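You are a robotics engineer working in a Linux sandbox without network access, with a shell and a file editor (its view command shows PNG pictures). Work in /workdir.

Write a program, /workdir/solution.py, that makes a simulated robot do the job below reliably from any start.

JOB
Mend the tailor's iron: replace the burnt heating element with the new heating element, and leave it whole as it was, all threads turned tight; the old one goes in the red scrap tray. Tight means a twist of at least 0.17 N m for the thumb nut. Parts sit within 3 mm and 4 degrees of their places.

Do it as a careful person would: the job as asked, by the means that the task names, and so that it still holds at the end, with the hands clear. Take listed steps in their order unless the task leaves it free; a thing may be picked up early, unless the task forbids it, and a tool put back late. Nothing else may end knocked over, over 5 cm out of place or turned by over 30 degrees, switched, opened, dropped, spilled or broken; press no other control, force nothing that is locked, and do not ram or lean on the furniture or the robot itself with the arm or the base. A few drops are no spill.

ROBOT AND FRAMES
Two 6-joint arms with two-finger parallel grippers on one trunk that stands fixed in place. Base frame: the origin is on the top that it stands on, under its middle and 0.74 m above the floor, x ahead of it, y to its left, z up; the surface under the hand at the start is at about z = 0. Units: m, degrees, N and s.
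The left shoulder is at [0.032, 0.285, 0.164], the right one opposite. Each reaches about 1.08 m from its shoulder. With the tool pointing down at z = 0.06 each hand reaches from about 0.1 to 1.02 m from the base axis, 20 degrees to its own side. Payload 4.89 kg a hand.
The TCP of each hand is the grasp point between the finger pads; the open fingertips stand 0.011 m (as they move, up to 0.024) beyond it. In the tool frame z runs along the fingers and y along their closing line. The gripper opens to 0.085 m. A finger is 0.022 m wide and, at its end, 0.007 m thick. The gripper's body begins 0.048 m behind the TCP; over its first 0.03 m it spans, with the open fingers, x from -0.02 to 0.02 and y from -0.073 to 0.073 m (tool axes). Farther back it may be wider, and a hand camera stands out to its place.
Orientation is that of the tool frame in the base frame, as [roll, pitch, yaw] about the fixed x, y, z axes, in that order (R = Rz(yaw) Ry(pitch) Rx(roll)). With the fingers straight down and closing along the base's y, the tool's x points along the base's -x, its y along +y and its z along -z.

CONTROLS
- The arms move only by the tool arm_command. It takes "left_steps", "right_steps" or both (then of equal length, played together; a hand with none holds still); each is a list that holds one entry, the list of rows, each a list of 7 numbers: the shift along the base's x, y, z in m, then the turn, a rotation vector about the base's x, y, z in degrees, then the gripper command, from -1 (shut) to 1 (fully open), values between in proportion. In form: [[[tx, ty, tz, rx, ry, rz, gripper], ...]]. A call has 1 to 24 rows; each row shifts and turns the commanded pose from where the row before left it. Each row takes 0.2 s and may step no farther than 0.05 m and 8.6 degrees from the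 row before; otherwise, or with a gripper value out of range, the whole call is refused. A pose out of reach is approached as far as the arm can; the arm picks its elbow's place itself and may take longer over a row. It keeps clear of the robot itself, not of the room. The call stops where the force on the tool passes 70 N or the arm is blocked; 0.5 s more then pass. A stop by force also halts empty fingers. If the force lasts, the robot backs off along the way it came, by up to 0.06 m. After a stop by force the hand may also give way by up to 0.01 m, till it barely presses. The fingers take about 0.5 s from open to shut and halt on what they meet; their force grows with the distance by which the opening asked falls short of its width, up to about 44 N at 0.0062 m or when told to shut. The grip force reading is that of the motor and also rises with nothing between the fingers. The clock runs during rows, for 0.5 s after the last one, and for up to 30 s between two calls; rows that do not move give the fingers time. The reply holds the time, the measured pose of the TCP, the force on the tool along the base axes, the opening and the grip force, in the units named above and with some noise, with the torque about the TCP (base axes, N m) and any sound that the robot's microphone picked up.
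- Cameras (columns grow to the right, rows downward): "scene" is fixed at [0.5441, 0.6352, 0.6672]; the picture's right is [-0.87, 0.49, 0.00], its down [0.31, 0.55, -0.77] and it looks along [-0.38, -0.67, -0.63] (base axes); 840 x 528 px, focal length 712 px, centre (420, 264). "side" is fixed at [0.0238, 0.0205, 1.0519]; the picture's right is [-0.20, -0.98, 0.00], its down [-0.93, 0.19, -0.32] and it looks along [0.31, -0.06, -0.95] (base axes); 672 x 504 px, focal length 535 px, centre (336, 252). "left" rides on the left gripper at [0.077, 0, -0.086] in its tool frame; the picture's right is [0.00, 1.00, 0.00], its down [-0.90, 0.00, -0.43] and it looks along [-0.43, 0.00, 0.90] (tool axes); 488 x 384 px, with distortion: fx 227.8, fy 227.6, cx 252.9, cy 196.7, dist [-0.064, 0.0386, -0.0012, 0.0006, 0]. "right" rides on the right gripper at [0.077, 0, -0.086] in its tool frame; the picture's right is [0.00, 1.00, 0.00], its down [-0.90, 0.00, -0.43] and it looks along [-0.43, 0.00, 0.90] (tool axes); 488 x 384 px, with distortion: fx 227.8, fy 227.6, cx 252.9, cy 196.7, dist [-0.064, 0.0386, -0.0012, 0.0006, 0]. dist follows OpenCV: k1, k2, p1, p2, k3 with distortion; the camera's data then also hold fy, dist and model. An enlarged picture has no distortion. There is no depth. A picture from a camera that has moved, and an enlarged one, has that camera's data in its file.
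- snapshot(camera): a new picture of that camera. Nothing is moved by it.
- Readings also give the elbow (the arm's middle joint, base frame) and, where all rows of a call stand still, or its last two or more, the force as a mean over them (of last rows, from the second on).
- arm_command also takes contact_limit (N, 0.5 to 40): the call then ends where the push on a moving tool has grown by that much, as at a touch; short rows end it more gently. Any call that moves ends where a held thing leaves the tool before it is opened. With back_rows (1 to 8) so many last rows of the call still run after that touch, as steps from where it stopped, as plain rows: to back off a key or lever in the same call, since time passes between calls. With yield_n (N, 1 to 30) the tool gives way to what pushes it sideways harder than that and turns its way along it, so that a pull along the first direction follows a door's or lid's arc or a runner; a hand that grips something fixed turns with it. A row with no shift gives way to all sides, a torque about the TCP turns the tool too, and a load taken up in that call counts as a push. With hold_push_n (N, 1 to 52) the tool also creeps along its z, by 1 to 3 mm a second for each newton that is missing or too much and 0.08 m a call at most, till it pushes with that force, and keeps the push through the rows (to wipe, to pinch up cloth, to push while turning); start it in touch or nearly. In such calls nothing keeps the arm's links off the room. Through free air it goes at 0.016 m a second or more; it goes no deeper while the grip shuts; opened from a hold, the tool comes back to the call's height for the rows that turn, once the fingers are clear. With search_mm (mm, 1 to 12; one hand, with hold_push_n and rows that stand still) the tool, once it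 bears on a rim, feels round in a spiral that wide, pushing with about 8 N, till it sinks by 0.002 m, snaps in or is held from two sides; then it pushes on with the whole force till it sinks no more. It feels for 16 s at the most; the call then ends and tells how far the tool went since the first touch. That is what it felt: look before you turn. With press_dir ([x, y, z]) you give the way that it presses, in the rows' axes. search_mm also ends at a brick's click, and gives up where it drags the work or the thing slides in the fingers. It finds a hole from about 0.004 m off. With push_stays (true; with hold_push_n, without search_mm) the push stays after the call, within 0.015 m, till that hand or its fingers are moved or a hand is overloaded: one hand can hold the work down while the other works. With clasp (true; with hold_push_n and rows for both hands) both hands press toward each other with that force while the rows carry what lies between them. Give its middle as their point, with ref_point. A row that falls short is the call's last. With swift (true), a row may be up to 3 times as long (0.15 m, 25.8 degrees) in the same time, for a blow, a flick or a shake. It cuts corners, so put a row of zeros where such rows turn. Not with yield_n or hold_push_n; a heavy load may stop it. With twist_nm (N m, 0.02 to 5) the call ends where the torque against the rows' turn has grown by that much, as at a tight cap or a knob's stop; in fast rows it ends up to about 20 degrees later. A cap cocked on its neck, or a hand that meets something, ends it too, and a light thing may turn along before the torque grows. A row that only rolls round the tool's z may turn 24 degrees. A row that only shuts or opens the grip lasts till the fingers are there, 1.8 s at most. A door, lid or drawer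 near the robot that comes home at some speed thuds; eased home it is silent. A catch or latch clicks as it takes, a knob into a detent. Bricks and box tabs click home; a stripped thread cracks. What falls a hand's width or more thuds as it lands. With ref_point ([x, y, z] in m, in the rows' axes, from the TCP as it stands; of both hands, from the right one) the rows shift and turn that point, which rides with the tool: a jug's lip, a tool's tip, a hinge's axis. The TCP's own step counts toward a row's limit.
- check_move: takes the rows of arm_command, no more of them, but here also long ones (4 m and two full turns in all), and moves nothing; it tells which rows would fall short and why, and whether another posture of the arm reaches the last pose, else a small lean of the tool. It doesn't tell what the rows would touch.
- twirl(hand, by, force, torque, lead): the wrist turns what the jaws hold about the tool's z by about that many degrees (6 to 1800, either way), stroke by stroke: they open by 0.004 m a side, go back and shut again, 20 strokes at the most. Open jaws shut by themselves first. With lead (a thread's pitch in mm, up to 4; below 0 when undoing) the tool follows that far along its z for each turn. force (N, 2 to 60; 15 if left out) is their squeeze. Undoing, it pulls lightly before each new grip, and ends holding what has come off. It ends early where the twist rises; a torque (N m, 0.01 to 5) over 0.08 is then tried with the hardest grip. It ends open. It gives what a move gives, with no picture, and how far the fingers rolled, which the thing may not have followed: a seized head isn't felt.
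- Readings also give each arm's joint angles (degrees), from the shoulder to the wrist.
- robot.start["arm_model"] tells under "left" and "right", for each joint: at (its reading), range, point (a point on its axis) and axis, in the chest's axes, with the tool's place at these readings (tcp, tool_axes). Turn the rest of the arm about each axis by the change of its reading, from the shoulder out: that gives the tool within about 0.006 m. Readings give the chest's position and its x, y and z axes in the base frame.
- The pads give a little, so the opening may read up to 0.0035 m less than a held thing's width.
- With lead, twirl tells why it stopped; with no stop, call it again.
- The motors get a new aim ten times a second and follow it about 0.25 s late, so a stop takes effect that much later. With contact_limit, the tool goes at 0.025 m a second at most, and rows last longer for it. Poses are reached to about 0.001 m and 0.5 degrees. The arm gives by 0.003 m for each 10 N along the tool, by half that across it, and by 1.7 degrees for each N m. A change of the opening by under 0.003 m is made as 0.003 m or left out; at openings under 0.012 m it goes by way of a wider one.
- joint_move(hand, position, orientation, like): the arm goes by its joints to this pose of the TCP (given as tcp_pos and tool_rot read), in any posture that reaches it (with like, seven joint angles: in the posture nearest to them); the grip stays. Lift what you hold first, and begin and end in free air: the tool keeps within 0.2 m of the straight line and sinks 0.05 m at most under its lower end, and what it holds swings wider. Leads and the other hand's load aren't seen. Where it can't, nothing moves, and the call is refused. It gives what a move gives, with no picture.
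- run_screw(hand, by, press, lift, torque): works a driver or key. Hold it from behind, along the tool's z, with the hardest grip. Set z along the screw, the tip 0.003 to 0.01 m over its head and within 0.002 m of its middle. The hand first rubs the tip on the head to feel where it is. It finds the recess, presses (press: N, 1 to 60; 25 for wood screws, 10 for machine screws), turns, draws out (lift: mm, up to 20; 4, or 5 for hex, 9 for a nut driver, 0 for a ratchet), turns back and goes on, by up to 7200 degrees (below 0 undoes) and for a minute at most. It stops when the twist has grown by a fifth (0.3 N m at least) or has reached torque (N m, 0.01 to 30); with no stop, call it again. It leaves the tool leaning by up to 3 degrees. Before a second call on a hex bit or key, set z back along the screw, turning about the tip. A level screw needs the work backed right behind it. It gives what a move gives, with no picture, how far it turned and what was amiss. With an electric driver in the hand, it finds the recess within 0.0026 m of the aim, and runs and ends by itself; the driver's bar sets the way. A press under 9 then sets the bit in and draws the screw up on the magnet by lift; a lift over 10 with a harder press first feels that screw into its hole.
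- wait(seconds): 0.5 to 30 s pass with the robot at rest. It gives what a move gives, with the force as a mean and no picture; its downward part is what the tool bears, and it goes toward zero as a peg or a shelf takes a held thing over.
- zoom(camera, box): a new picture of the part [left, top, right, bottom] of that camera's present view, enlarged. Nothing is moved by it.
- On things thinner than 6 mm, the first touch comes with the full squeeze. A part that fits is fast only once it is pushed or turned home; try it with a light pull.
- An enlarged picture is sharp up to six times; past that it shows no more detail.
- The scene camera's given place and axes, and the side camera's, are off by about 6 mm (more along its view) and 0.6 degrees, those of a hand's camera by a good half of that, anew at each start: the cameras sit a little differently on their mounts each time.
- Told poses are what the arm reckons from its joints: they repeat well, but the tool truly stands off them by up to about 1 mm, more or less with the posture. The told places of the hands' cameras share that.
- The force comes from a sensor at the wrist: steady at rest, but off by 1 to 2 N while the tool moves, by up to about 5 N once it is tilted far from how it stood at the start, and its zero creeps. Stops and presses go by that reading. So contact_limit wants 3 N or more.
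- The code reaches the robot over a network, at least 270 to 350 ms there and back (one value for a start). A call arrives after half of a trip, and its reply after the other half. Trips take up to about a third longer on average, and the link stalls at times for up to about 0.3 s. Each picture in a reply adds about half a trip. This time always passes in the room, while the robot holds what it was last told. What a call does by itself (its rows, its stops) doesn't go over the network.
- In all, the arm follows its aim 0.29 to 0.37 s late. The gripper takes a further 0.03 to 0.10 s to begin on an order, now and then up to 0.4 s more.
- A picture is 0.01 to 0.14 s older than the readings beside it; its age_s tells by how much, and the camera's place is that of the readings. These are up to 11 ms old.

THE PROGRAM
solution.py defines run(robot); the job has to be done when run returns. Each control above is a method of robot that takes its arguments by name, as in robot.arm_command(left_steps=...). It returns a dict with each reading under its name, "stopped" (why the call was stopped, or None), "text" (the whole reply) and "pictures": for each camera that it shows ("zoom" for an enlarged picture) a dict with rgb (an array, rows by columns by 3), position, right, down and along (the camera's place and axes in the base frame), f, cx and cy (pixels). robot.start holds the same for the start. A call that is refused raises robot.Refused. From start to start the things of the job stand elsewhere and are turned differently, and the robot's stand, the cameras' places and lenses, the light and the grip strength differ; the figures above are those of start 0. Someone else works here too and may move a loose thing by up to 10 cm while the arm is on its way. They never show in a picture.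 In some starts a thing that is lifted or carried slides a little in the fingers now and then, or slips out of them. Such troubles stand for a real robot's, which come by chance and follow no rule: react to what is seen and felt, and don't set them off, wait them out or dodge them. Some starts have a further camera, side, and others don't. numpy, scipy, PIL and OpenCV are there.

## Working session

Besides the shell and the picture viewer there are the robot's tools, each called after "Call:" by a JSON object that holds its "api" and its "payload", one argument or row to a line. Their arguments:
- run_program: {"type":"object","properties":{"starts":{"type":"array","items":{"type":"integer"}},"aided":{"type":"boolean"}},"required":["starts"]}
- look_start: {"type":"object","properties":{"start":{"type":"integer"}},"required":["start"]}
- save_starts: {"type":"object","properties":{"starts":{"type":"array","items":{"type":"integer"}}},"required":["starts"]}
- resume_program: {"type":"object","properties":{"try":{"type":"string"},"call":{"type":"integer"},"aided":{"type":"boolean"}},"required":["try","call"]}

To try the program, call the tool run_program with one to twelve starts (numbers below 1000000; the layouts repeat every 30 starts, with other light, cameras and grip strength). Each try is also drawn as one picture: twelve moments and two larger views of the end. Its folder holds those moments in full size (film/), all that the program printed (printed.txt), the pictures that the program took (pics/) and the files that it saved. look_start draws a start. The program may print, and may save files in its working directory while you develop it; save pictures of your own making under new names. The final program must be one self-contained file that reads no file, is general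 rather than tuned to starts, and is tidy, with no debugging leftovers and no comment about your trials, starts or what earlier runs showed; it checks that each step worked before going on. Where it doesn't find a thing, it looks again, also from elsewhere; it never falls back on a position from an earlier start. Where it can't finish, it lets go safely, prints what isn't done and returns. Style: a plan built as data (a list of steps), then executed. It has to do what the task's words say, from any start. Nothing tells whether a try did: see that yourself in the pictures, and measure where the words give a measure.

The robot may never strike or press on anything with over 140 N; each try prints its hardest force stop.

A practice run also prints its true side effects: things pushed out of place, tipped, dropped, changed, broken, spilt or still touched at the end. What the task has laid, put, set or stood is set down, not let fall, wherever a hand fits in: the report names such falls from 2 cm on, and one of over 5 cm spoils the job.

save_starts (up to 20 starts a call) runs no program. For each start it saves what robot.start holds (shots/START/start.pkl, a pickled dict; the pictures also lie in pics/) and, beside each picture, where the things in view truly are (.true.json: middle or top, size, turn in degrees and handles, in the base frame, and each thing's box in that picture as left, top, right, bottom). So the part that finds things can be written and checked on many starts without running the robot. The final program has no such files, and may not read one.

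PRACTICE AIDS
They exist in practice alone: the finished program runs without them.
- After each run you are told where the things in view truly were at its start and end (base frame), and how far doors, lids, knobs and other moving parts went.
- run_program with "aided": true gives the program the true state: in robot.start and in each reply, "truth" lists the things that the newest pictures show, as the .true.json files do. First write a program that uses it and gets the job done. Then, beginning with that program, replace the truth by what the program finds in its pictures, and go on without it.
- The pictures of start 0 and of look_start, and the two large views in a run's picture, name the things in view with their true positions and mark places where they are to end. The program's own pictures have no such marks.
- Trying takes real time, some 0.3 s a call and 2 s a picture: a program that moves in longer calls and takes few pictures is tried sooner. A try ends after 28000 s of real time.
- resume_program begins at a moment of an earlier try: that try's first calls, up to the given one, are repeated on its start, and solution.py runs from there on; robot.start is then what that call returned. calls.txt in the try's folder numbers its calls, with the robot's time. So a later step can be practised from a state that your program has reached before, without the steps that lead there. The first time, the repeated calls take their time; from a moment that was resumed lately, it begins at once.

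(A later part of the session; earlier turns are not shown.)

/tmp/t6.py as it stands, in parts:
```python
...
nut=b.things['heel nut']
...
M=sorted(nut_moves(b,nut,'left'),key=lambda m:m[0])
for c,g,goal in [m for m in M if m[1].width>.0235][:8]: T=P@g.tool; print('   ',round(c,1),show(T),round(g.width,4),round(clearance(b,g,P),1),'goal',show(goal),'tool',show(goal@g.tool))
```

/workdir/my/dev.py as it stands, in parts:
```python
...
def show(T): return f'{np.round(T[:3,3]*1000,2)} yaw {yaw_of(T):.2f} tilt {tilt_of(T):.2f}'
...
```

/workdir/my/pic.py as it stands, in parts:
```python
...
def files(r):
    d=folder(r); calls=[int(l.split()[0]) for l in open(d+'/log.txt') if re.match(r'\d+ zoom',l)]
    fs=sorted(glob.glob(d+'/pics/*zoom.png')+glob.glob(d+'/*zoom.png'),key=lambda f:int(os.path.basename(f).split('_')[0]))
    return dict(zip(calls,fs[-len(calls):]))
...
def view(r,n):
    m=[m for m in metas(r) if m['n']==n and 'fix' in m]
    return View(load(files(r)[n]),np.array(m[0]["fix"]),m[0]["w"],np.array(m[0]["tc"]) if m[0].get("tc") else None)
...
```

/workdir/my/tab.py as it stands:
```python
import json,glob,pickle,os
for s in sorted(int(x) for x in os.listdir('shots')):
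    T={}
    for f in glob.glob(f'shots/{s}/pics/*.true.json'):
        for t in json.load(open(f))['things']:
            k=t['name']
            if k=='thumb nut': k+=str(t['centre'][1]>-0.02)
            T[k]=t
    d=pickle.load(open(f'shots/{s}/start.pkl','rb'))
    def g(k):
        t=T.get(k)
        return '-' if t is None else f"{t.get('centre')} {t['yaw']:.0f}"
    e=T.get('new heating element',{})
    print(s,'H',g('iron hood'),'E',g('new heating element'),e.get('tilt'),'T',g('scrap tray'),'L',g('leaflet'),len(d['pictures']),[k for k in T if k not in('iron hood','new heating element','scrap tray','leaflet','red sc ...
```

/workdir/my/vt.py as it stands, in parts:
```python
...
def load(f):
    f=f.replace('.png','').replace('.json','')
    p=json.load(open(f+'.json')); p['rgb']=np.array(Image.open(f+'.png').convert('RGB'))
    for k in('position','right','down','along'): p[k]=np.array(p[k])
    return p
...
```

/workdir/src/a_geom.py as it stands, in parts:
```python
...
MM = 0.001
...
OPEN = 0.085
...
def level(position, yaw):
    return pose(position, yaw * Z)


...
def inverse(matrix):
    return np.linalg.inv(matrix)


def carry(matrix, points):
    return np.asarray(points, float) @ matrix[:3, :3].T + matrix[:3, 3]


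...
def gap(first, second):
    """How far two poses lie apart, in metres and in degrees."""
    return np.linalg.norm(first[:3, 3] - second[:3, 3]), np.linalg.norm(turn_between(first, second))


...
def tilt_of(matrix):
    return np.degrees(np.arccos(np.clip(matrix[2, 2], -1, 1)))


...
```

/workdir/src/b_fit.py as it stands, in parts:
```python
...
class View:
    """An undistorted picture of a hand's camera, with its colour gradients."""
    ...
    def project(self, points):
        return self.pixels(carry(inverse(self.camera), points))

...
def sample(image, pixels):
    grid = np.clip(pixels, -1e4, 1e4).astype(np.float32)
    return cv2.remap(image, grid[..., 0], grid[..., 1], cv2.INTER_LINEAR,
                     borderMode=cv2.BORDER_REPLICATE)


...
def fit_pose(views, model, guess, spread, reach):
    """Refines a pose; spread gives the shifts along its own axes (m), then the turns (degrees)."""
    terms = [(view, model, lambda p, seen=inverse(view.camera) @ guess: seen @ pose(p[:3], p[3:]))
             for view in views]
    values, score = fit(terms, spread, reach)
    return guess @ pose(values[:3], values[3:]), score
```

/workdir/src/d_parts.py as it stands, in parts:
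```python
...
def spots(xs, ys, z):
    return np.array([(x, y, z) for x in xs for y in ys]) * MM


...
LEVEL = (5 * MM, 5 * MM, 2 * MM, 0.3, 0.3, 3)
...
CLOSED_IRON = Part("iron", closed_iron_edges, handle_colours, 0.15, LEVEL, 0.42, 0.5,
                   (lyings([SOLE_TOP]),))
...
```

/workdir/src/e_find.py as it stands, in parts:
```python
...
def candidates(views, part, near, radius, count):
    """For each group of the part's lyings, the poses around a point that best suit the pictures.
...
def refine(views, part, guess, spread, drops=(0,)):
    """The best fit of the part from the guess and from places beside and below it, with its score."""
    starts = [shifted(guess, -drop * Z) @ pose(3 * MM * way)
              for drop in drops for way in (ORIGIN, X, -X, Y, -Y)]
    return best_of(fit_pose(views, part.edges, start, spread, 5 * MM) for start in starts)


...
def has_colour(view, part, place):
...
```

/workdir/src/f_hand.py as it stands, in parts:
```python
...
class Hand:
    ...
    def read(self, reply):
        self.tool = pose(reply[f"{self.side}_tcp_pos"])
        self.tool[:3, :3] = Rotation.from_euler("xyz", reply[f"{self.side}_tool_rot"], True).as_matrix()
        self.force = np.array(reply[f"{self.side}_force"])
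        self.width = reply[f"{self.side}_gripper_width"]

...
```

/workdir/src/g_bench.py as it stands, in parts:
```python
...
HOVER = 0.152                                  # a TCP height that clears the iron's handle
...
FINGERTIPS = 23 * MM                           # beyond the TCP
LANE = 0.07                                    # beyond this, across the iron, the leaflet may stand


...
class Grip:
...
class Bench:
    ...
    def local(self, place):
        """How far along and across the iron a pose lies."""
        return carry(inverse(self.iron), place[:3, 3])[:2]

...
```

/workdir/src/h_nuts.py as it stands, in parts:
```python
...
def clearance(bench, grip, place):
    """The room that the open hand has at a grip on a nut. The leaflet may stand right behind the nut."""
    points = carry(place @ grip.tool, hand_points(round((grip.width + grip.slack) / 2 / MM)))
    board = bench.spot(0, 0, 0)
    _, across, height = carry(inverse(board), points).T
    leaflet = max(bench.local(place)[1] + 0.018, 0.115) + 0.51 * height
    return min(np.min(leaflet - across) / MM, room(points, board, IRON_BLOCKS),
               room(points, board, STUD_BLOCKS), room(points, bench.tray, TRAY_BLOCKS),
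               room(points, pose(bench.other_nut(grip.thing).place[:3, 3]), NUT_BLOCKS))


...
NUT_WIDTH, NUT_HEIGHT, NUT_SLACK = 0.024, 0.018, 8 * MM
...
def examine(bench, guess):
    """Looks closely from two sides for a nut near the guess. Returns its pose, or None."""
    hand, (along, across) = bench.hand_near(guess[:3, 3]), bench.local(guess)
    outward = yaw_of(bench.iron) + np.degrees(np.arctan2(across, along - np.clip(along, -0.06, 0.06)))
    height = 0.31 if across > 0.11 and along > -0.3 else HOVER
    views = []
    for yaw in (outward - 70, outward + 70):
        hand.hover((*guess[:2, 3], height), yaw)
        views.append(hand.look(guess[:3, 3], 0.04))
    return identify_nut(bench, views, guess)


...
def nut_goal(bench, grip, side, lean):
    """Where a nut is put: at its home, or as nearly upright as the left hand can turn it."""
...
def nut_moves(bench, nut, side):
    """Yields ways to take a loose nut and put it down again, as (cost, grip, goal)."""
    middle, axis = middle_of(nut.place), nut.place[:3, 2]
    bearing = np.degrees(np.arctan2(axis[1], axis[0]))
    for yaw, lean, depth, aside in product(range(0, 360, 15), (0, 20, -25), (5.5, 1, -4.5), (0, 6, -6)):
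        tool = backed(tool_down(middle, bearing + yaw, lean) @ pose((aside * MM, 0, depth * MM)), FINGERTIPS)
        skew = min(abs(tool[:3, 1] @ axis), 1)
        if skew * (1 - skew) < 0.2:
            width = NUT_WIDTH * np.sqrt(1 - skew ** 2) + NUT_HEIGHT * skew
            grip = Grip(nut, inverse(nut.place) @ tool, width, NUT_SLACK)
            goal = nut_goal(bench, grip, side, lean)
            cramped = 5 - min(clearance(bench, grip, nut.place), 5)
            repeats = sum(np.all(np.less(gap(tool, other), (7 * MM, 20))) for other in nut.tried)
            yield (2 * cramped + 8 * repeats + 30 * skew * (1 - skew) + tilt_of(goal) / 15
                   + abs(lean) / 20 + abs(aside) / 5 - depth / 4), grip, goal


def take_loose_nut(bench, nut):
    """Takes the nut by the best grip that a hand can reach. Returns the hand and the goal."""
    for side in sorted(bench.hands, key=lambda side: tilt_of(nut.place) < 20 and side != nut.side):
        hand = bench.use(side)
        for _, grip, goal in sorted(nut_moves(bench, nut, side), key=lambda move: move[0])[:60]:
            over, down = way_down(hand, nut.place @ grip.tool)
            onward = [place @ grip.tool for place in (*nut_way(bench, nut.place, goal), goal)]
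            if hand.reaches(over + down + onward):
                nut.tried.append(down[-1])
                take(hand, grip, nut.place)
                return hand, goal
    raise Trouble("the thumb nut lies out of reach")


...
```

```bash
cd /workdir; python3 - <<'E'
import re
p='src/h_nuts.py'; s=open(p).read()
old=s[s.index("        skew = min(abs(tool[:3, 1] @ axis), 1)"):s.index("def take_loose_nut")]
new='''        endwise = min(abs(tool[:3, 1] @ axis), 1)
        crosswise = np.sqrt(1 - endwise ** 2)
        if endwise * crosswise < 0.3:
            grip = Grip(nut, inverse(nut.place) @ tool, NUT_WIDTH * crosswise + NUT_HEIGHT * endwise, NUT_SLACK)
            goal = nut_goal(bench, grip, side, lean)
            cramped = 5 - min(clearance(bench, grip, nut.place), 5)
            repeats = sum(np.all(np.less(gap(tool, other), (7 * MM, 20))) for other in nut.tried)
            yield (2 * cramped + 8 * repeats + 20 * endwise * crosswise + tilt_of(goal) / 10
                   + abs(lean) / 20 + abs(aside) / 5 - depth / 4), grip, goal


'''
s=s.replace(old,new)
s=s.replace("height = 0.31 if across > 0.11 and along > -0.3 else HOVER","height = 0.31 if across > LEAFLET_FOOT and along > LEAFLET_END else HOVER")
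open(p,'w').write(s)
p='src/g_bench.py'; s=open(p).read()
s=s.replace('''    _, across, height = carry(inverse(board), points).T
    leaflet = max(bench.local(place)[1] + 0.018, 0.115) + 0.51 * height
''','''    along, across, height = carry(inverse(board), points).T
    leaflet = max(bench.local(place)[1] + 0.018, LEAFLET_FOOT) + 0.51 * height + (along < LEAFLET_END)
''')
s=s.replace('''LANE = 0.07                                    # beyond this, across the iron, the leaflet may stand
''','''LANE = 0.07                                    # how far across the iron's axis parts are carried
LEAFLET_FOOT, LEAFLET_END = 0.115, -0.3        # beyond these, across and along, a leaflet may stand
''')
open(p,'w').write(s)
E
python3 /tmp/t6.py | cut -c1-170; python3 my/tab.py | head -40
```

```text
heel nut [332.07 -39.13  16.81] yaw 161.78 tilt 75.31 [290.69 191.96   0.  ] yaw 90.24 tilt 0.00
tip nut [291.77 -62.09  62.  ] yaw -89.76 tilt 0.00 [346.94 -99.8   12.  ] yaw -179.76 tilt 0.00
hood [291.37  31.96  26.  ] yaw -89.76 tilt 0.00 [590.52 413.24   0.  ] yaw -89.76 tilt 0.00
burnt element [291.37  31.96  26.  ] yaw -89.76 tilt 0.00 None
new element [ 312.65 -267.95    0.  ] yaw -89.76 tilt 0.00 None
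6.999999999999992
6.999999999999993
side at board 324 1.3170206546783447
    10.1 [335.74 180.15  38.5 ] yaw 65.24 tilt 180.00 0.018 7.0 goal [599.52 413.28  10.  ] yaw -179.76 tilt 90.00 tool [590.52 413.24  37.5 ] yaw -89.76 tilt 180.00
    11.1 [339.68 188.69  36.84] yaw -114.76 tilt 160.00 0.018 9.0 goal [581.52 413.2   10.  ] yaw 90.24 tilt 90.00 tool [590.5  418.01  37.08] yaw -89.76 tilt 170.00
    11.3 [338.26 185.6   38.5 ] yaw 65.24 tilt 180.00 0.018 7.0 goal [599.52 413.28  10.  ] yaw -179.76 tilt 90.00 tool [590.54 407.24  37.5 ] yaw -89.76 tilt 180.00
upside down 648 2.71146821975708
    10.9 [421.39 192.51  28.94] yaw -179.76 tilt 155.00 0.024 4.8 goal [590.48 422.2   10.78] yaw -179.76 tilt 95.00 tool [590.44 432.29  21.  ] yaw -89.76 tilt 120.00
    11.0 [430.69 192.55  26.5 ] yaw -179.76 tilt 180.00 0.024 4.8 goal [590.49 421.03  14.5 ] yaw -179.76 tilt 120.00 tool [590.45 428.39  18.75] yaw -89.76 tilt 120.00
    12.1 [426.83 192.54  31.47] yaw -179.76 tilt 155.00 0.024 4.8 goal [590.48 422.2   10.78] yaw -179.76 tilt 95.00 tool [590.43 435.29  15.8 ] yaw -89.76 tilt 120.00
upright beside hood 648 2.124267816543579
    5.0 [374.54  32.26  39.62] yaw 180.00 tilt 160.00 0.024 3.5 goal [290.69 191.96   1.  ] yaw -179.51 tilt 0.00 tool [290.75 178.8   28.62] yaw 90.24 tilt 160.00
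    5.1 [370.78  32.26  46.84] yaw 180.00 tilt 160.00 0.024 3.5 goal [290.69 191.96   1.  ] yaw -179.51 tilt 0.00 tool [290.73 182.55  35.84] yaw 90.24 tilt 160.00
    6.3 [376.42  32.26  44.79] yaw 180.00 tilt 160.00 0.024 3.5 goal [290.69 191.96   1.  ] yaw -179.51 tilt 0.00 tool [290.76 176.91  33.79] yaw 90.24 tilt 160.00
side at turn place 324 1.155766487121582
    8.8 [584.12 411.16  28.5 ] yaw -159.76 tilt 180.00 0.018 6.0 goal [581.52 413.2   10.  ] yaw 0.24 tilt 90.00 tool [590.54 407.24  27.5 ] yaw -89.76 tilt 180.00
    9.9 [582.69 410.63  31.67] yaw 20.24 tilt 160.00 0.018 4.9 goal [599.52 413.28  10.  ] yaw 90.24 tilt 90.00 tool [590.52 413.24  32.  ] yaw -89.76 tilt 180.00
    10.0 [584.12 411.16  33.  ] yaw -159.76 tilt 180.00 0.018 8.3 goal [581.52 413.2   10.  ] yaw 0.24 tilt 90.00 tool [590.54 407.24  32.  ] yaw -89.76 tilt 180.00
88.964
    13.2 [589.75 413.23  28.5 ] yaw -174.76 tilt 180.00 0.0236 4.7 goal [581.84 410.87  10.  ] yaw 15.24 tilt 90.00 tool [590.52 413.24  27.5 ] yaw -89.76 tilt 180.00
    13.7 [589.75 413.23  33.  ] yaw -174.76 tilt 180.00 0.0236 7.0 goal [581.84 410.87  10.  ] yaw 15.24 tilt 90.00 tool [590.52 413.24  32.  ] yaw -89.76 tilt 180.00
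    13.8 [583.78 412.69  28.5 ] yaw -174.76 tilt 180.00 0.0236 10.7 goal [581.84 410.87  10.  ] yaw 15.24 tilt 90.00 tool [590.54 407.24  27.5 ] yaw -89.76 tilt 180.00
    14.2 [582.26 412.55  31.67] yaw 5.24 tilt 160.00 0.0236 9.3 goal [599.2  415.46   9.2 ] yaw -89.76 tilt 84.92 tool [590.46 427.38  26.85] yaw -89.76 tilt 140.00
    14.8 [583.79 412.69  27.44] yaw 5.24 tilt 160.00 0.0236 4.1 goal [599.2  415.46   9.2 ] yaw -89.76 tilt 84.92 tool [590.47 424.49  23.41] yaw -89.76 tilt 140.00
    14.9 [583.78 412.69  33.  ] yaw -174.76 tilt 180.00 0.0236 13.0 goal [581.84 410.87  10.  ] yaw 15.24 tilt 90.00 tool [590.54 407.24  32.  ] yaw -89.76 tilt 180.00
    15.1 [589.75 413.23  38.5 ] yaw -174.76 tilt 180.00 0.0236 9.8 goal [581.84 410.87  10.  ] yaw 15.24 tilt 90.00 tool [590.52 413.24  37.5 ] yaw -89.76 tilt 180.00
    15.2 [584.85 409.77  38.5 ] yaw -144.76 tilt 180.00 0.0236 5.3 goal [581.82 414.7    8.22] yaw -89.76 tilt 78.56 tool [590.45 430.45  32.27] yaw -89.76 tilt 130.00
0 H [0.24, -0.026, 0.076] -90 E [0.265, -0.315, 0.024] -99 4 T [0.305, 0.245, 0.014] -90 L [0.531, -0.128, 0.133] -90 4 [] [0.53, 0.19, 0.31, 0.52, -0.21, 0.4] 0.275 0.238
1 H [0.29, 0.074, 0.076] -90 E [0.333, -0.237, 0.024] 122 6 T [0.355, 0.345, 0.014] -90 L [0.587, -0.053, 0.133] -92 4 ['element rest'] [0.61, 0.44, 0.33, 0.46, -0.12, 0.39] 0.275 0.238
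2 H [0.29, -0.076, 0.076] -90 E [0.204, -0.3, 0.022] -178 4 T [0.355, 0.195, 0.014] -90 L [0.589, -0.227, 0.133] -89 4 ['element rest'] [0.55, 0.13, 0.36, 0.51, -0.42, 0.36] 0.275 0.238
3 H [0.29, 0.074, 0.076] -90 E [0.231, -0.175, 0.023] 176 5 T [0.355, 0.345, 0.014] -90 L [0.538, 0.014, 0.133] -96 4 ['element rest', 'iron soleplate'] [0.5, 0.37, 0.4, 0.56, -0.07, 0.32] 0.275 0.238
4 H [0.29, -0.076, 0.076] -90 E [0.307, -0.397, 0.022] -55 7 T [0.355, 0.195, 0.014] -90 L [0.578, -0.137, 0.133] -93 4 ['iron soleplate'] [0.55, 0.11, 0.34, 0.58, -0.51, 0.37] 0.275 0.238
5 H [0.24, 0.024, 0.076] -90 E [0.307, -0.269, 0.026] 44 0 T - L [0.548, -0.114, 0.133] -88 4 ['element rest'] [0.63, 0.35, 0.32, 0.52, -0.21, 0.33] 0.275 0.238
6 H [0.29, -0.076, 0.076] -90 E [0.348, -0.447, 0.02] -49 5 T [0.355, 0.195, 0.014] -90 L [0.597, -0.129, 0.133] -92 4 ['element rest', 'iron soleplate'] [0.47, 0.03, 0.4, 0.45, -0.33, 0.39] 0.275 0.238
7 H [0.29, 0.024, 0.076] -90 E [0.276, -0.298, 0.025] 144 6 T [0.355, 0.295, 0.014] -90 L [0.605, -0.015, 0.133] -92 4 ['element rest', 'iron soleplate'] [0.5, 0.26, 0.35, 0.46, -0.13, 0.41] 0.275 0.238
8 H [0.29, 0.024, 0.076] -90 E [0.265, -0.292, 0.026] -16 6 T [0.355, 0.295, 0.014] -90 L [0.547, -0.052, 0.133] -100 4 ['element rest'] [0.51, 0.23, 0.4, 0.59, -0.19, 0.32] 0.275 0.238
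9 H [0.29, -0.076, 0.076] -90 E [0.321, -0.43, 0.021] -50 7 T [0.355, 0.195, 0.014] -90 L [0.563, -0.222, 0.133] -93 4 ['element rest'] [0.55, 0.12, 0.35, 0.61, -0.42, 0.33] 0.275 0.238
10 H [0.29, 0.024, 0.076] -90 E [0.296, -0.321, 0.022] -40 10 T [0.355, 0.295, 0.014] -90 L [0.547, -0.108, 0.133] -94 4 ['element rest'] [0.56, 0.25, 0.4, 0.62, -0.17, 0.3] 0.275 0.238
11 H [0.29, 0.024, 0.076] -90 E [0.36, -0.276, 0.024] -145 6 T [0.355, 0.295, 0.014] -90 L [0.606, -0.019, 0.133] -89 4 ['element rest', 'iron soleplate'] [0.53, 0.3, 0.39, 0.46, -0.12, 0.38] 0.275 0.238
12 H [0.29, 0.074, 0.076] -90 E [0.309, -0.185, 0.026] 24 0 T [0.355, 0.345, 0.014] -90 L [0.611, -0.01, 0.133] -89 4 ['valve weight', 'element rest', 'iron soleplate'] [0.47, 0.4, 0.34, 0.47, -0.07, 0.39] 0.275 0.238
13 H [0.24, -0.026, 0.076] -90 E [0.208, -0.26, 0.026] 166 0 T [0.305, 0.245, 0.014] -90 L [0.535, -0.161, 0.133] -85 4 ['element rest'] [0.54, 0.16, 0.33, 0.56, -0.26, 0.33] 0.275 0.238
14 H [0.29, -0.026, 0.076] -90 E [0.262, -0.304, 0.026] -26 6 T [0.355, 0.245, 0.014] -90 L [0.543, -0.131, 0.133] -81 4 ['element rest', 'iron soleplate'] [0.53, 0.19, 0.34, 0.5, -0.26, 0.35] 0.275 0.238
15 H [0.29, -0.026, 0.076] -90 E [0.378, -0.364, 0.022] -78 11 T [0.355, 0.245, 0.014] -90 L [0.579, -0.113, 0.133] -93 4 ['element rest'] [0.53, 0.19, 0.4, 0.54, -0.35, 0.37] 0.275 0.238
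16 H [0.29, 0.024, 0.076] -90 E [0.373, -0.307, 0.022] -175 12 T [0.355, 0.295, 0.014] -90 L [0.614, -0.01, 0.133] -90 4 ['element rest'] [0.56, 0.35, 0.34, 0.54, -0.16, 0.37] 0.275 0.238
17 H [0.29, 0.024, 0.076] -90 E [0.362, -0.333, 0.022] -119 5 T [0.355, 0.295, 0.014] -90 L [0.613, -0.018, 0.133] -89 4 ['element rest', 'iron soleplate'] [0.52, 0.2, 0.4, 0.46, -0.12, 0.39] 0.275 0.238
18 H [0.29, -0.026, 0.076] -90 E [0.35, -0.331, 0.026] -44 0 T [0.355, 0.245, 0.014] -90 L [0.598, -0.098, 0.133] -92 4 ['element rest'] [0.52, 0.22, 0.37, 0.5, -0.26, 0.4] 0.275 0.238
19 H [0.29, 0.024, 0.076] -90 E [0.284, -0.3, 0.025] 138 6 T [0.355, 0.295, 0.014] -90 L [0.573, -0.033, 0.133] -96 4 ['element rest', 'iron soleplate'] [0.51, 0.24, 0.41, 0.54, -0.15, 0.34] 0.275 0.238
20 H [0.24, 0.024, 0.076] -90 E [0.294, -0.355, 0.02] -52 6 T [0.305, 0.295, 0.014] -90 L [0.531, -0.091, 0.133] -90 4 ['element rest'] [0.48, 0.29, 0.37, 0.53, -0.19, 0.37] 0.275 0.238
21 H [0.24, 0.024, 0.076] -90 E [0.174, -0.266, 0.023] 174 5 T [0.305, 0.295, 0.014] -90 L [0.521, -0.029, 0.133] -100 4 ['element rest'] [0.51, 0.33, 0.35, 0.55, -0.13, 0.31] 0.275 0.238
22 H [0.29, 0.024, 0.076] -90 E [0.251, -0.307, 0.022] -169 12 T [0.355, 0.295, 0.014] -90 L [0.57, -0.084, 0.133] -80 4 ['element rest'] [0.61, 0.31, 0.33, 0.46, -0.13, 0.41] 0.275 0.238
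23 H [0.24, 0.024, 0.076] -90 E [0.237, -0.212, 0.026] -5 0 T [0.305, 0.295, 0.014] -90 L [0.515, -0.107, 0.133] -89 4 ['element rest'] [0.48, 0.28, 0.34, 0.55, -0.1, 0.32] 0.275 0.238
24 H [0.24, 0.024, 0.076] -90 E [0.326, -0.316, 0.022] 13 10 T [0.305, 0.295, 0.014] -90 L [0.553, -0.009, 0.133] -90 4 ['element rest'] [0.57, 0.35, 0.36, 0.57, -0.21, 0.3] 0.275 0.238
25 H [0.29, 0.024, 0.076] -90 E [0.228, -0.234, 0.023] 163 5 T [0.355, 0.295, 0.014] -90 L [0.584, -0.106, 0.133] -92 4 ['element rest', 'iron soleplate'] [0.56, 0.37, 0.34, 0.55, -0.12, 0.35] 0.275 0.238
26 H [0.29, 0.024, 0.076] -90 E [0.305, -0.291, 0.026] 148 8 T [0.355, 0.295, 0.014] -90 L [0.563, -0.04, 0.133] -94 4 ['element rest', 'iron soleplate'] [0.61, 0.32, 0.36, 0.46, -0.11, 0.39] 0.275 0.238
27 H [0.29, -0.026, 0.076] -90 E [0.391, -0.31, 0.026] 78 0 T [0.355, 0.245, 0.014] -90 L [0.596, -0.133, 0.133] -85 4 ['iron soleplate', 'element rest'] [0.45, 0.14, 0.39, 0.59, -0.24, 0.37] 0.275 0.238
28 H [0.29, -0.126, 0.076] -90 E [0.245, -0.414, 0.022] -88 12 T [0.355, 0.145, 0.014] -90 L [0.551, -0.223, 0.133] -91 4 ['element rest', 'iron soleplate'] [0.56, -0.0, 0.32, 0.52, -0.42, 0.31] 0.275 0.238
29 H [0.29, -0.076, 0.076] -90 E [0.281, -0.316, 0.026] -167 0 T [0.355, 0.195, 0.014] -90 L [0.58, -0.232, 0.133] -85 4 ['element rest', 'iron soleplate'] [0.47, 0.08, 0.38, 0.52, -0.29, 0.31] 0.275 0.238
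30 H [0.24, -0.026, 0.076] -90 E [0.265, -0.315, 0.024] -99 4 T [0.305, 0.245, 0.014] -90 L [0.531, -0.128, 0.133] -90 4 ['element rest'] [0.54, 0.16, 0.34, 0.51, -0.24, 0.36] 0.275 0.238
31 H [0.29, 0.074, 0.076] -90 E [0.333, -0.237, 0.024] 122 6 T - L [0.587, -0.053, 0.133] -92 4 ['element rest', 'iron soleplate'] [0.56, 0.39, 0.41, 0.55, -0.12, 0.32] 0.275 0.238
60 H [0.24, -0.026, 0.076] -90 E [0.265, -0.315, 0.024] -99 4 T [0.305, 0.245, 0.014] -90 L [0.531, -0.128, 0.133] -90 4 ['element rest'] [0.54, 0.14, 0.36, 0.49, -0.28, 0.36] 0.275 0.238
61 H [0.29, 0.074, 0.076] -90 E [0.333, -0.237, 0.024] 122 6 T [0.355, 0.345, 0.014] -90 L [0.587, -0.053, 0.133] -92 4 ['element rest', 'iron soleplate'] [0.6, 0.49, 0.33, 0.55, -0.11, 0.32] 0.275 0.238
```

```bash
cd /workdir; head -20 runs/025_start26/log.txt | cut -c1-250; ls runs/ data; python3 my/pic.py 2 1 025_start26 5 $(grep -E '^[0-9]+ zoom' runs/025_start26/log.txt | sed -n 2p | cut -d' ' -f1)
```

```text
===== 0 make room to look call 0 attempt 0
1 3.3 l 12 d [-200.5, 95.1, 64.6] 0  -> [409.6, 420.3, 419.9] [-179.9, 0.0, 180.0] F [-0.3, -0.1, -0.6] T [0.05, -0.04, 0.0] w 0.0851 j6 -22.7  
2 6.8 r 13 d [-50.5, -305.4, 25.8] 0  -> [410.5, -420.4, 420.2] [-180.0, -0.1, -180.0] F [-0.4, 0.5, -1.1] T [-0.06, -0.04, 0.01] w 0.0851 j6 -22.6  
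===== 1 find the iron call 2 attempt 0
3 8.4 r 3 d [-0.2, 0.2, -0.1] 0  -> [410.5, -420.2, 420.2] [-180.0, -0.1, -180.0] F [-0.4, 0.1, -1.0] T [0.01, -0.05, 0.02] w 0.0851 j6 -22.5  
4 12.9 l 18 d [-129.8, -420.1, -50.0] 0  -> [279.1, 0.2, 369.1] [180.0, -0.1, 180.0] F [-0.3, -0.1, -0.6] T [0.05, -0.05, 0.01] w 0.0851 j6 46.0  
5 zoom {'camera': 'left', 'box': [0, 0, 488, 384]} [new [305, -291, 26] 148 8] [hood [290, 24, 76] -90 0] [nut [290, 126, 71] -90 0] [nut [290, -62, 71] -90 0] [soleplate [290, 15, 43] -90 0] [leaflet [563, -40, 133] -94 0] [element [330, -240, 7] -9
   # locate iron 0 hits
6 19.7 l 9 d [70.6, 169.9, 0.4] 0  -> [349.5, 170.6, 370.3] [180.0, -8.8, -180.0] F [-0.1, -0.5, -0.4] T [0.07, -0.01, -0.02] w 0.0851 j6 18.1  
7 zoom {'camera': 'left', 'box': [0, 0, 488, 384]} [tray [355, 295, 14] -90 0]
   # refine iron [291.9, 35.5, 29.9] y-89.5 t0.2 s0.70 guess [291.8, 35.1, 28.6] y-89.5 t0.1
   # locate iron 1 hits
===== 2 calibrate the right camera call 7 attempt 0
8 27.8 l 12 d [60.1, 249.8, 49.9] 0  -> [410.1, 420.8, 420.2] [-179.9, 0.0, -180.0] F [-0.3, -0.2, -0.6] T [0.03, -0.05, -0.02] w 0.0851 j6 -22.7  
9 31.9 r 16 d [-105.4, 361.6, -50.1] 0  -> [304.3, -58.6, 370.1] [-179.9, -1.2, 179.8] F [-0.2, -0.4, -0.3] T [0.03, -0.01, 0.01] w 0.0851 j6 37.8  
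10 zoom {'camera': 'right', 'box': [0, 0, 488, 384]} 
11 34.4 r 5 d [-11.8, 0.0, -70.0] 6  -> [292.5, -58.9, 299.8] [179.8, -0.1, -174.5] F [0.6, -0.2, 0.2] T [0.02, 0.1, 0.04] w 0.0851 j6 33.4  
12 zoom {'camera': 'right', 'box': [186, 74, 380, 227]} 
13 38.6 r 14 d [0.1, 0.2, 0.1] 85  -> [292.8, -58.9, 300.3] [179.8, 0.1, -89.7] F [0.5, -0.1, 0.1] T [0.0, 0.08, 0.02] w 0.0851 j6 -51.4  
14 zoom {'camera': 'right', 'box': [160, 103, 345, 249]} 
data:
g0
r014_start0
r014_start16
r014_start2
r014_start21
r014_start23
r014_start7
r023_start16
r024_start21
src_v1
v0
v16
v2
v21
v23
v28
v6
v7

runs/:
003_start0
004_start0
005_start0
006_start0
007_start0
008_start0
009_start0
010_start0
011_start0
011_start16
011_start2
011_start21
011_start23
011_start28
011_start6
011_start7
012_start0
012_start16
012_start2
012_start7
013_start2
014_start0
014_start16
014_start2
014_start21
014_start23
014_start7
015_start16
016_start16
017_start16
018_start16
019_start16
020_start16
021_start16
022_start21
023_start16
024_start21
025_start1
025_start26
025_start28
025_start3
```

```bash
cd /workdir; sed -i 's/m\[1\].width>.0235/abs(m[1].width-.024)<1e-5/' /tmp/t6.py; python3 /tmp/t6.py | tail -8 | cut -c1-170
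```

```text
    17.5 [584.55 427.35  34.79] yaw -69.76 tilt 160.00 0.024 0.4 goal [590.49 420.13   4.21] yaw -89.76 tilt 50.00 tool [590.4  440.05  18.55] yaw -89.76 tilt 120.00
    18.1 [586.5  422.06  36.84] yaw -69.76 tilt 160.00 0.024 -0.5 goal [590.49 420.13   4.21] yaw -89.76 tilt 50.00 tool [590.42 437.05  23.75] yaw -89.76 tilt 120.00
    21.1 [588.45 416.77  38.89] yaw -69.76 tilt 160.00 0.024 -1.4 goal [590.49 420.13   4.21] yaw -89.76 tilt 50.00 tool [590.43 434.05  28.95] yaw -89.76 tilt 120.00
    22.1 [587.68 418.86  38.5 ] yaw -69.76 tilt 180.00 0.024 -3.4 goal [590.5  417.74   2.21] yaw -89.76 tilt 30.00 tool [590.4  440.05  18.55] yaw -89.76 tilt 120.00
    22.7 [585.2  425.58  29.62] yaw -69.76 tilt 160.00 0.024 -2.9 goal [590.49 420.13   4.21] yaw -89.76 tilt 50.00 tool [590.43 435.29  15.8 ] yaw -89.76 tilt 120.00
    23.3 [587.15 420.29  31.67] yaw -69.76 tilt 160.00 0.024 -3.8 goal [590.49 420.13   4.21] yaw -89.76 tilt 50.00 tool [590.44 432.29  21.  ] yaw -89.76 tilt 120.00
    23.6 [585.73 424.14  35.92] yaw 110.24 tilt 155.00 0.024 0.1 goal [590.55 405.08  13.8 ] yaw -89.76 tilt 115.00 tool [590.52 413.24  37.5 ] yaw -89.76 tilt 180.00
    23.7 [583.85 429.24  33.39] yaw 110.24 tilt 155.00 0.024 0.7 goal [590.55 405.08  13.8 ] yaw -89.76 tilt 115.00 tool [590.54 407.24  37.5 ] yaw -89.76 tilt 180.00
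```

View /tmp/m.png

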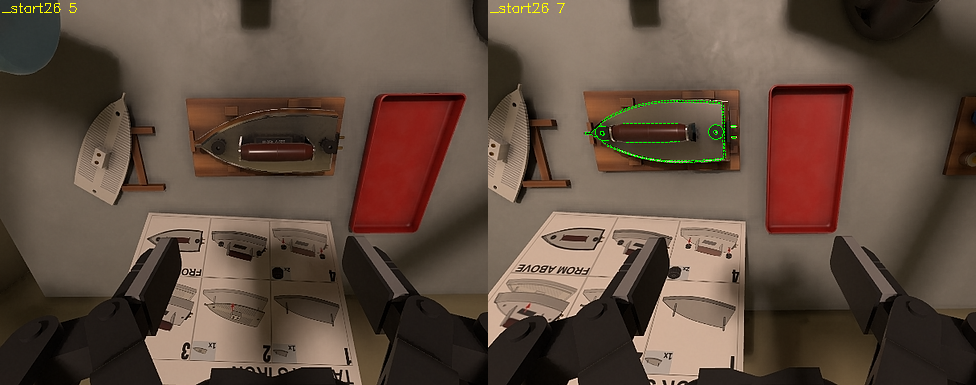

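```bash
cd /workdir; grep -n "leaflet" src/g_bench.py; cat > /tmp/t7.py <<'E'
import sys; sys.path.insert(0,'/workdir/my')
from pic import *
import time
v=view('025_start26',5); print(v.table_colour)
truth=level((.2919,.0355,.026),-89.5)
for tint,m in CLOSED_IRON.colours(None):
    c=sample(v.rgb,v.project(carry(truth,m))[None])[0]; print(np.round(c/v.table_colour,2),tint(c/v.table_colour))
print(fit_pose([v],closed_iron_edges,truth,LEVEL,8*MM)[1])
for g in candidates([v],CLOSED_IRON,np.array([.28,0,0]),.3,6):
    p,s=fit_pose([v],closed_iron_edges,g,LEVEL,8*MM); print(show(g),show(p),s,has_colour(v,CLOSED_IRON,p))
E
python3 /tmp/t7.py
```

```text
10:LEAFLET_FOOT, LEAFLET_END = 0.115, -0.3        # beyond these, across and along, a leaflet may stand
[108.  88.  76.]
[[0.78 0.58 0.57]
 [0.4  0.23 0.15]
 [0.87 0.72 0.75]
 [0.4  0.25 0.18]
 [1.23 1.2  1.28]
 [0.38 0.23 0.16]
 [1.7  1.77 1.93]
 [0.37 0.22 0.15]
 [1.6  1.65 1.8 ]
 [0.37 0.25 0.18]] [ True False False False False False False False False False]
0.6127657848719674
[287.5  37.5  26. ] yaw -90.00 tilt 0.00 [290.08  36.35  28.49] yaw -89.48 tilt 0.04 0.6193912286257526 False
[287.5  25.   26. ] yaw -93.00 tilt 0.00 [289.95  23.57  26.38] yaw -91.67 tilt 0.10 0.43412440900527927 False
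[290.  50.  26.] yaw -93.00 tilt 0.00 [289.86  38.15  27.99] yaw -89.99 tilt 0.04 0.5625063288221058 False
[287.5   5.   26. ] yaw -87.00 tilt 0.00 [289.79   5.9   26.16] yaw -89.03 tilt 0.07 0.2595368039587824 True
[285.  15.  26.] yaw -93.00 tilt 0.00 [288.95  16.16  26.28] yaw -93.13 tilt 0.12 0.36057156694085885 False
[280.   47.5  26. ] yaw -84.00 tilt 0.00 [280.4   47.09  26.16] yaw -85.90 tilt 0.00 0.2755793102723912 True
```

```bash
cd /workdir; sed -n 160,175p src/g_bench.py; cat my/t3.py; ls data/v0 data/r014_start0 | head -60
```

```text
def recover(hand):
    """Puts down what the fingers still hold, right where it is, and lifts the hand clear."""
    if hand.grip:
        hand.grip.thing.place, hand.grip = held_place(hand), None
    with suppress(Trouble):
        hand.set_opening(hand.opening)
        if hand.holds():
            hand.feel([at_height(hand.aim, 0.01)], 4, 2 * MM)
    if hand.holds():
        hand.set_opening(min(hand.width + 10 * MM, OPEN))
    hand.go(at_height(hand.aim, max(hand.aim[2, 3], 0.22)))
from pic import *
import time
for s in (0,2,16):
    d=f'/workdir/data/v{s}'; fs=sorted(glob.glob(d+'/*zoom.png')); tr=json.load(open(d+'/truth.json'))
    g=lambda n:[t for t in tr if t['name'].startswith(n)][0]
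    R=View(load(fs[0]),np.load(d+'/fixR.npy'),OPEN); L=View(load(fs[1]),np.eye(4),OPEN)
    t=time.time(); a=locate(L,CLOSED_IRON,np.array([.28,0,0]),.3); t1=time.time()
    b=locate(R,NEW,np.array([.28,-.3,0]),.25); t2=time.time()
    print(s,[show(x) for x in a],g('iron hood')['centre'],round(t1-t,1),'\n   ',[show(x) for x in b],g('new')['centre'],g('new')['yaw'],g('new')['tilt'],round(t2-t1,1))
import resource; print(resource.getrusage(0).ru_maxrss/1e3)
data/r014_start0:
007_zoom.json
007_zoom.png
011_zoom.json
011_zoom.png
014_zoom.json
014_zoom.png
017_zoom.json
017_zoom.png
019_zoom.json
019_zoom.png
022_zoom.json
022_zoom.png
024_zoom.json
024_zoom.png
030_zoom.json
030_zoom.png
033_zoom.json
033_zoom.png
035_zoom.json
035_zoom.png
038_zoom.json
038_zoom.png
040_zoom.json
040_zoom.png
043_zoom.json
043_zoom.png
046_zoom.json
046_zoom.png
122_zoom.json
122_zoom.png
127_zoom.json
127_zoom.png
196_zoom.json
196_zoom.png
202_zoom.json
202_zoom.png
209_zoom.json
209_zoom.png
215_zoom.json
215_zoom.png
217_zoom.json
217_zoom.png
219_zoom.json
219_zoom.png
226_zoom.json
226_zoom.png
231_zoom.json
231_zoom.png
235_zoom.json
235_zoom.png
238_zoom.json
238_zoom.png
240_zoom.json
240_zoom.png
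log.txt
meta.jsonl
state0_0.pkl
state1_5.pkl
state2_18.pkl
```

```bash
cd /workdir; python3 - <<'E'
p='src/h_nuts.py'; s=open(p).read()
old='''    _, across, height = carry(inverse(board), points).T
    leaflet = max(bench.local(place)[1] + 0.018, 0.115) + 0.51 * height
'''
assert old in s
s=s.replace(old,'''    along, across, height = carry(inverse(board), points).T
    leaflet = max(bench.local(place)[1] + 0.018, LEAFLET_FOOT) + 0.51 * height + (along < LEAFLET_END)
''')
open(p,'w').write(s)
E
python3 /tmp/t6.py | tail -13 | head -5| cut -c1-170
cat > /tmp/t8.py <<'E'
import sys; sys.path.insert(0,'/workdir/my')
from pic import *
sets=[]
for s in (0,2,6,7,16,21,23,28):
    d=f'/workdir/data/v{s}'; fs=sorted(glob.glob(d+'/*zoom.png')); tr=json.load(open(d+'/truth.json'))
    h=[t for t in tr if t['name'].startswith('iron hood')][0]['centre']
    for i in (0,1): sets.append((f'v{s}_{i}',View(load(fs[i]),np.eye(4),OPEN),np.array([h[0],h[1]-.0+.008,.026])))
for r,c in (('025_start26',(.29,.032)),('025_start1',(.29,.082)),('025_start3',(.29,.082)),('025_start28',(.29,-.118))):
    try:
        F=files(r)
        for n in list(F)[:2]: sets.append((f'{r}_{n}',view(r,n),np.array([*c,.026])))
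    except Exception as e: print(r,e)
for name,v,c in sets:
    p,s=refine([v],CLOSED_IRON,level(c,-90),LEVEL)
    col=sample(v.rgb,v.project(carry(p,spots((-30,0,30),(-9,-3,3,9),96)))[None])[0]/v.table_colour
    col=np.median(col.reshape(3,4,3),axis=0)
    wood=sample(v.rgb,v.project(carry(p,spots((120,),(-60,60),-14)))[None])[0]/v.table_colour
    print(name,round(s,2),v.table_colour,' '.join(f'({c[0]:.2f} {c[1]/c[0]:.2f} {c[2]/c[0]:.2f})' for c in col),'| wood',' '.join(f'({c[0]:.2f} {c[1]/c[0]:.2f} {c[2]/c[0]:.2f})' for c in wood))
E
python3 /tmp/t8.py
```

```text
side at turn place 324 1.1809418201446533
    1.6 [589.75 413.23  28.5 ] yaw -69.76 tilt 180.00 0.024 7.7 goal [590.5  417.74   2.21] yaw -89.76 tilt 30.00 tool [590.45 428.39  18.75] yaw -89.76 tilt 120.00
    2.7 [589.75 413.23  33.  ] yaw -69.76 tilt 180.00 0.024 10.0 goal [590.5  417.74   2.21] yaw -89.76 tilt 30.00 tool [590.44 432.29  21.  ] yaw -89.76 tilt 120.00
    2.8 [591.83 407.6   28.5 ] yaw -69.76 tilt 180.00 0.024 5.7 goal [590.5  417.74   2.21] yaw -89.76 tilt 30.00 tool [590.47 425.39  23.95] yaw -89.76 tilt 120.00
89.556
v0_0 0.72 [105.  99.  83.] (0.97 0.67 0.70) (0.83 0.59 0.58) (0.58 0.60 0.51) (0.46 0.68 0.55) | wood (1.35 0.78 0.68) (1.07 0.73 0.60)
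v0_1 0.78 [147. 135. 122.] (0.78 0.57 0.48) (0.78 0.68 0.64) (0.52 0.68 0.57) (0.45 0.86 0.76) | wood (1.16 0.76 0.59) (0.90 0.73 0.54)
v2_0 0.75 [122. 117. 113.] (1.01 0.70 0.69) (0.82 0.61 0.58) (0.60 0.59 0.50) (0.43 0.71 0.57) | wood (1.22 0.77 0.65) (1.02 0.72 0.54)
v2_1 0.69 [135. 132. 132.] (0.78 0.53 0.46) (0.83 0.63 0.59) (0.62 0.60 0.50) (0.49 0.77 0.66) | wood (1.08 0.73 0.55) (0.96 0.71 0.49)
v6_0 0.77 [108.  98.  89.] (0.82 0.62 0.59) (0.79 0.55 0.49) (0.61 0.58 0.48) (0.46 0.68 0.51) | wood (1.26 0.77 0.66) (1.02 0.73 0.55)
v6_1 0.7 [118. 108. 103.] (0.75 0.52 0.43) (0.85 0.65 0.60) (0.60 0.60 0.47) (0.46 0.73 0.61) | wood (1.11 0.74 0.56) (0.97 0.71 0.49)
v7_0 0.75 [106. 100.  90.] (0.79 0.60 0.60) (0.72 0.57 0.55) (0.59 0.60 0.52) (0.45 0.69 0.66) | wood (1.23 0.75 0.64) (1.01 0.71 0.57)
v7_1 0.57 [134. 128. 123.] (0.67 0.57 0.50) (0.79 0.76 0.74) (0.49 0.63 0.51) (0.42 0.77 0.64) | wood (1.03 0.73 0.56) (0.86 0.71 0.51)
v16_0 0.73 [74. 70. 62.] (0.83 0.66 0.68) (0.71 0.53 0.51) (0.54 0.54 0.48) (0.44 0.69 0.58) | wood (1.28 0.74 0.62) (1.02 0.71 0.55)
v16_1 0.6 [102.  94.  89.] (0.65 0.53 0.44) (0.88 0.79 0.78) (0.52 0.59 0.48) (0.41 0.74 0.62) | wood (1.03 0.74 0.55) (0.83 0.69 0.47)
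v21_0 0.72 [85. 83. 77.] (0.75 0.66 0.65) (0.69 0.59 0.59) (0.51 0.58 0.54) (0.42 0.66 0.54) | wood (1.26 0.76 0.66) (1.03 0.73 0.58)
v21_1 0.56 [97. 97. 98.] (0.62 0.53 0.45) (0.67 0.70 0.68) (0.45 0.65 0.52) (0.42 0.81 0.75) | wood (1.08 0.75 0.58) (0.85 0.70 0.50)
v23_0 0.69 [91. 82. 73.] (0.62 0.52 0.48) (0.65 0.54 0.53) (0.52 0.58 0.50) (0.39 0.67 0.51) | wood (1.38 0.78 0.68) (1.16 0.73 0.58)
v23_1 0.64 [109.  99.  98.] (0.55 0.57 0.45) (0.74 0.79 0.79) (0.45 0.65 0.52) (0.40 0.85 0.74) | wood (1.17 0.79 0.60) (0.99 0.76 0.54)
v28_0 0.56 [111. 111. 112.] (1.06 0.77 0.76) (0.78 0.67 0.65) (0.57 0.58 0.49) (0.46 0.78 0.68) | wood (1.18 0.77 0.64) (0.97 0.72 0.53)
v28_1 0.65 [116. 115. 115.] (0.79 0.51 0.42) (0.87 0.60 0.54) (0.63 0.57 0.49) (0.47 0.80 0.74) | wood (1.16 0.72 0.54) (0.97 0.69 0.48)
025_start26_5 0.61 [108.  88.  76.] (0.54 0.50 0.40) (0.92 0.88 0.91) (0.43 0.56 0.40) (0.32 0.61 0.34) | wood (1.05 0.77 0.59) (0.90 0.70 0.48)
025_start26_7 0.67 [121.  96.  84.] (0.56 0.56 0.42) (0.78 0.83 0.82) (0.47 0.65 0.48) (0.42 0.73 0.59) | wood (1.05 0.78 0.59) (0.95 0.74 0.51)
025_start1_5 0.51 [137. 127. 123.] (0.89 0.73 0.74) (0.96 0.79 0.80) (0.55 0.60 0.50) (0.44 0.74 0.58) | wood (0.91 0.76 0.59) (0.77 0.70 0.50)
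025_start1_7 0.5 [125. 114. 111.] (0.68 0.53 0.45) (1.08 0.86 0.89) (0.54 0.63 0.55) (0.42 0.74 0.65) | wood (0.88 0.75 0.57) (0.82 0.72 0.51)
025_start3_5 0.58 [104.  96.  90.] (0.92 0.75 0.74) (0.96 0.79 0.81) (0.54 0.58 0.48) (0.41 0.68 0.52) | wood (0.90 0.73 0.58) (0.77 0.69 0.47)
025_start3_8 0.58 [ 99. 102. 102.] (0.82 0.68 0.69) (0.93 0.75 0.76) (0.55 0.57 0.50) (0.45 0.69 0.60) | wood (0.90 0.72 0.55) (0.75 0.70 0.49)
025_start28_5 0.54 [110. 111. 110.] (0.76 0.48 0.41) (1.14 0.75 0.77) (0.66 0.58 0.51) (0.48 0.72 0.63) | wood (0.50 0.67 0.40) (1.02 0.69 0.47)
025_start28_8 0.51 [116.  118.  119.5] (0.93 0.70 0.68) (0.98 0.76 0.77) (0.57 0.59 0.51) (0.44 0.76 0.68) | wood (1.05 0.77 0.66) (0.98 0.72 0.56)
```

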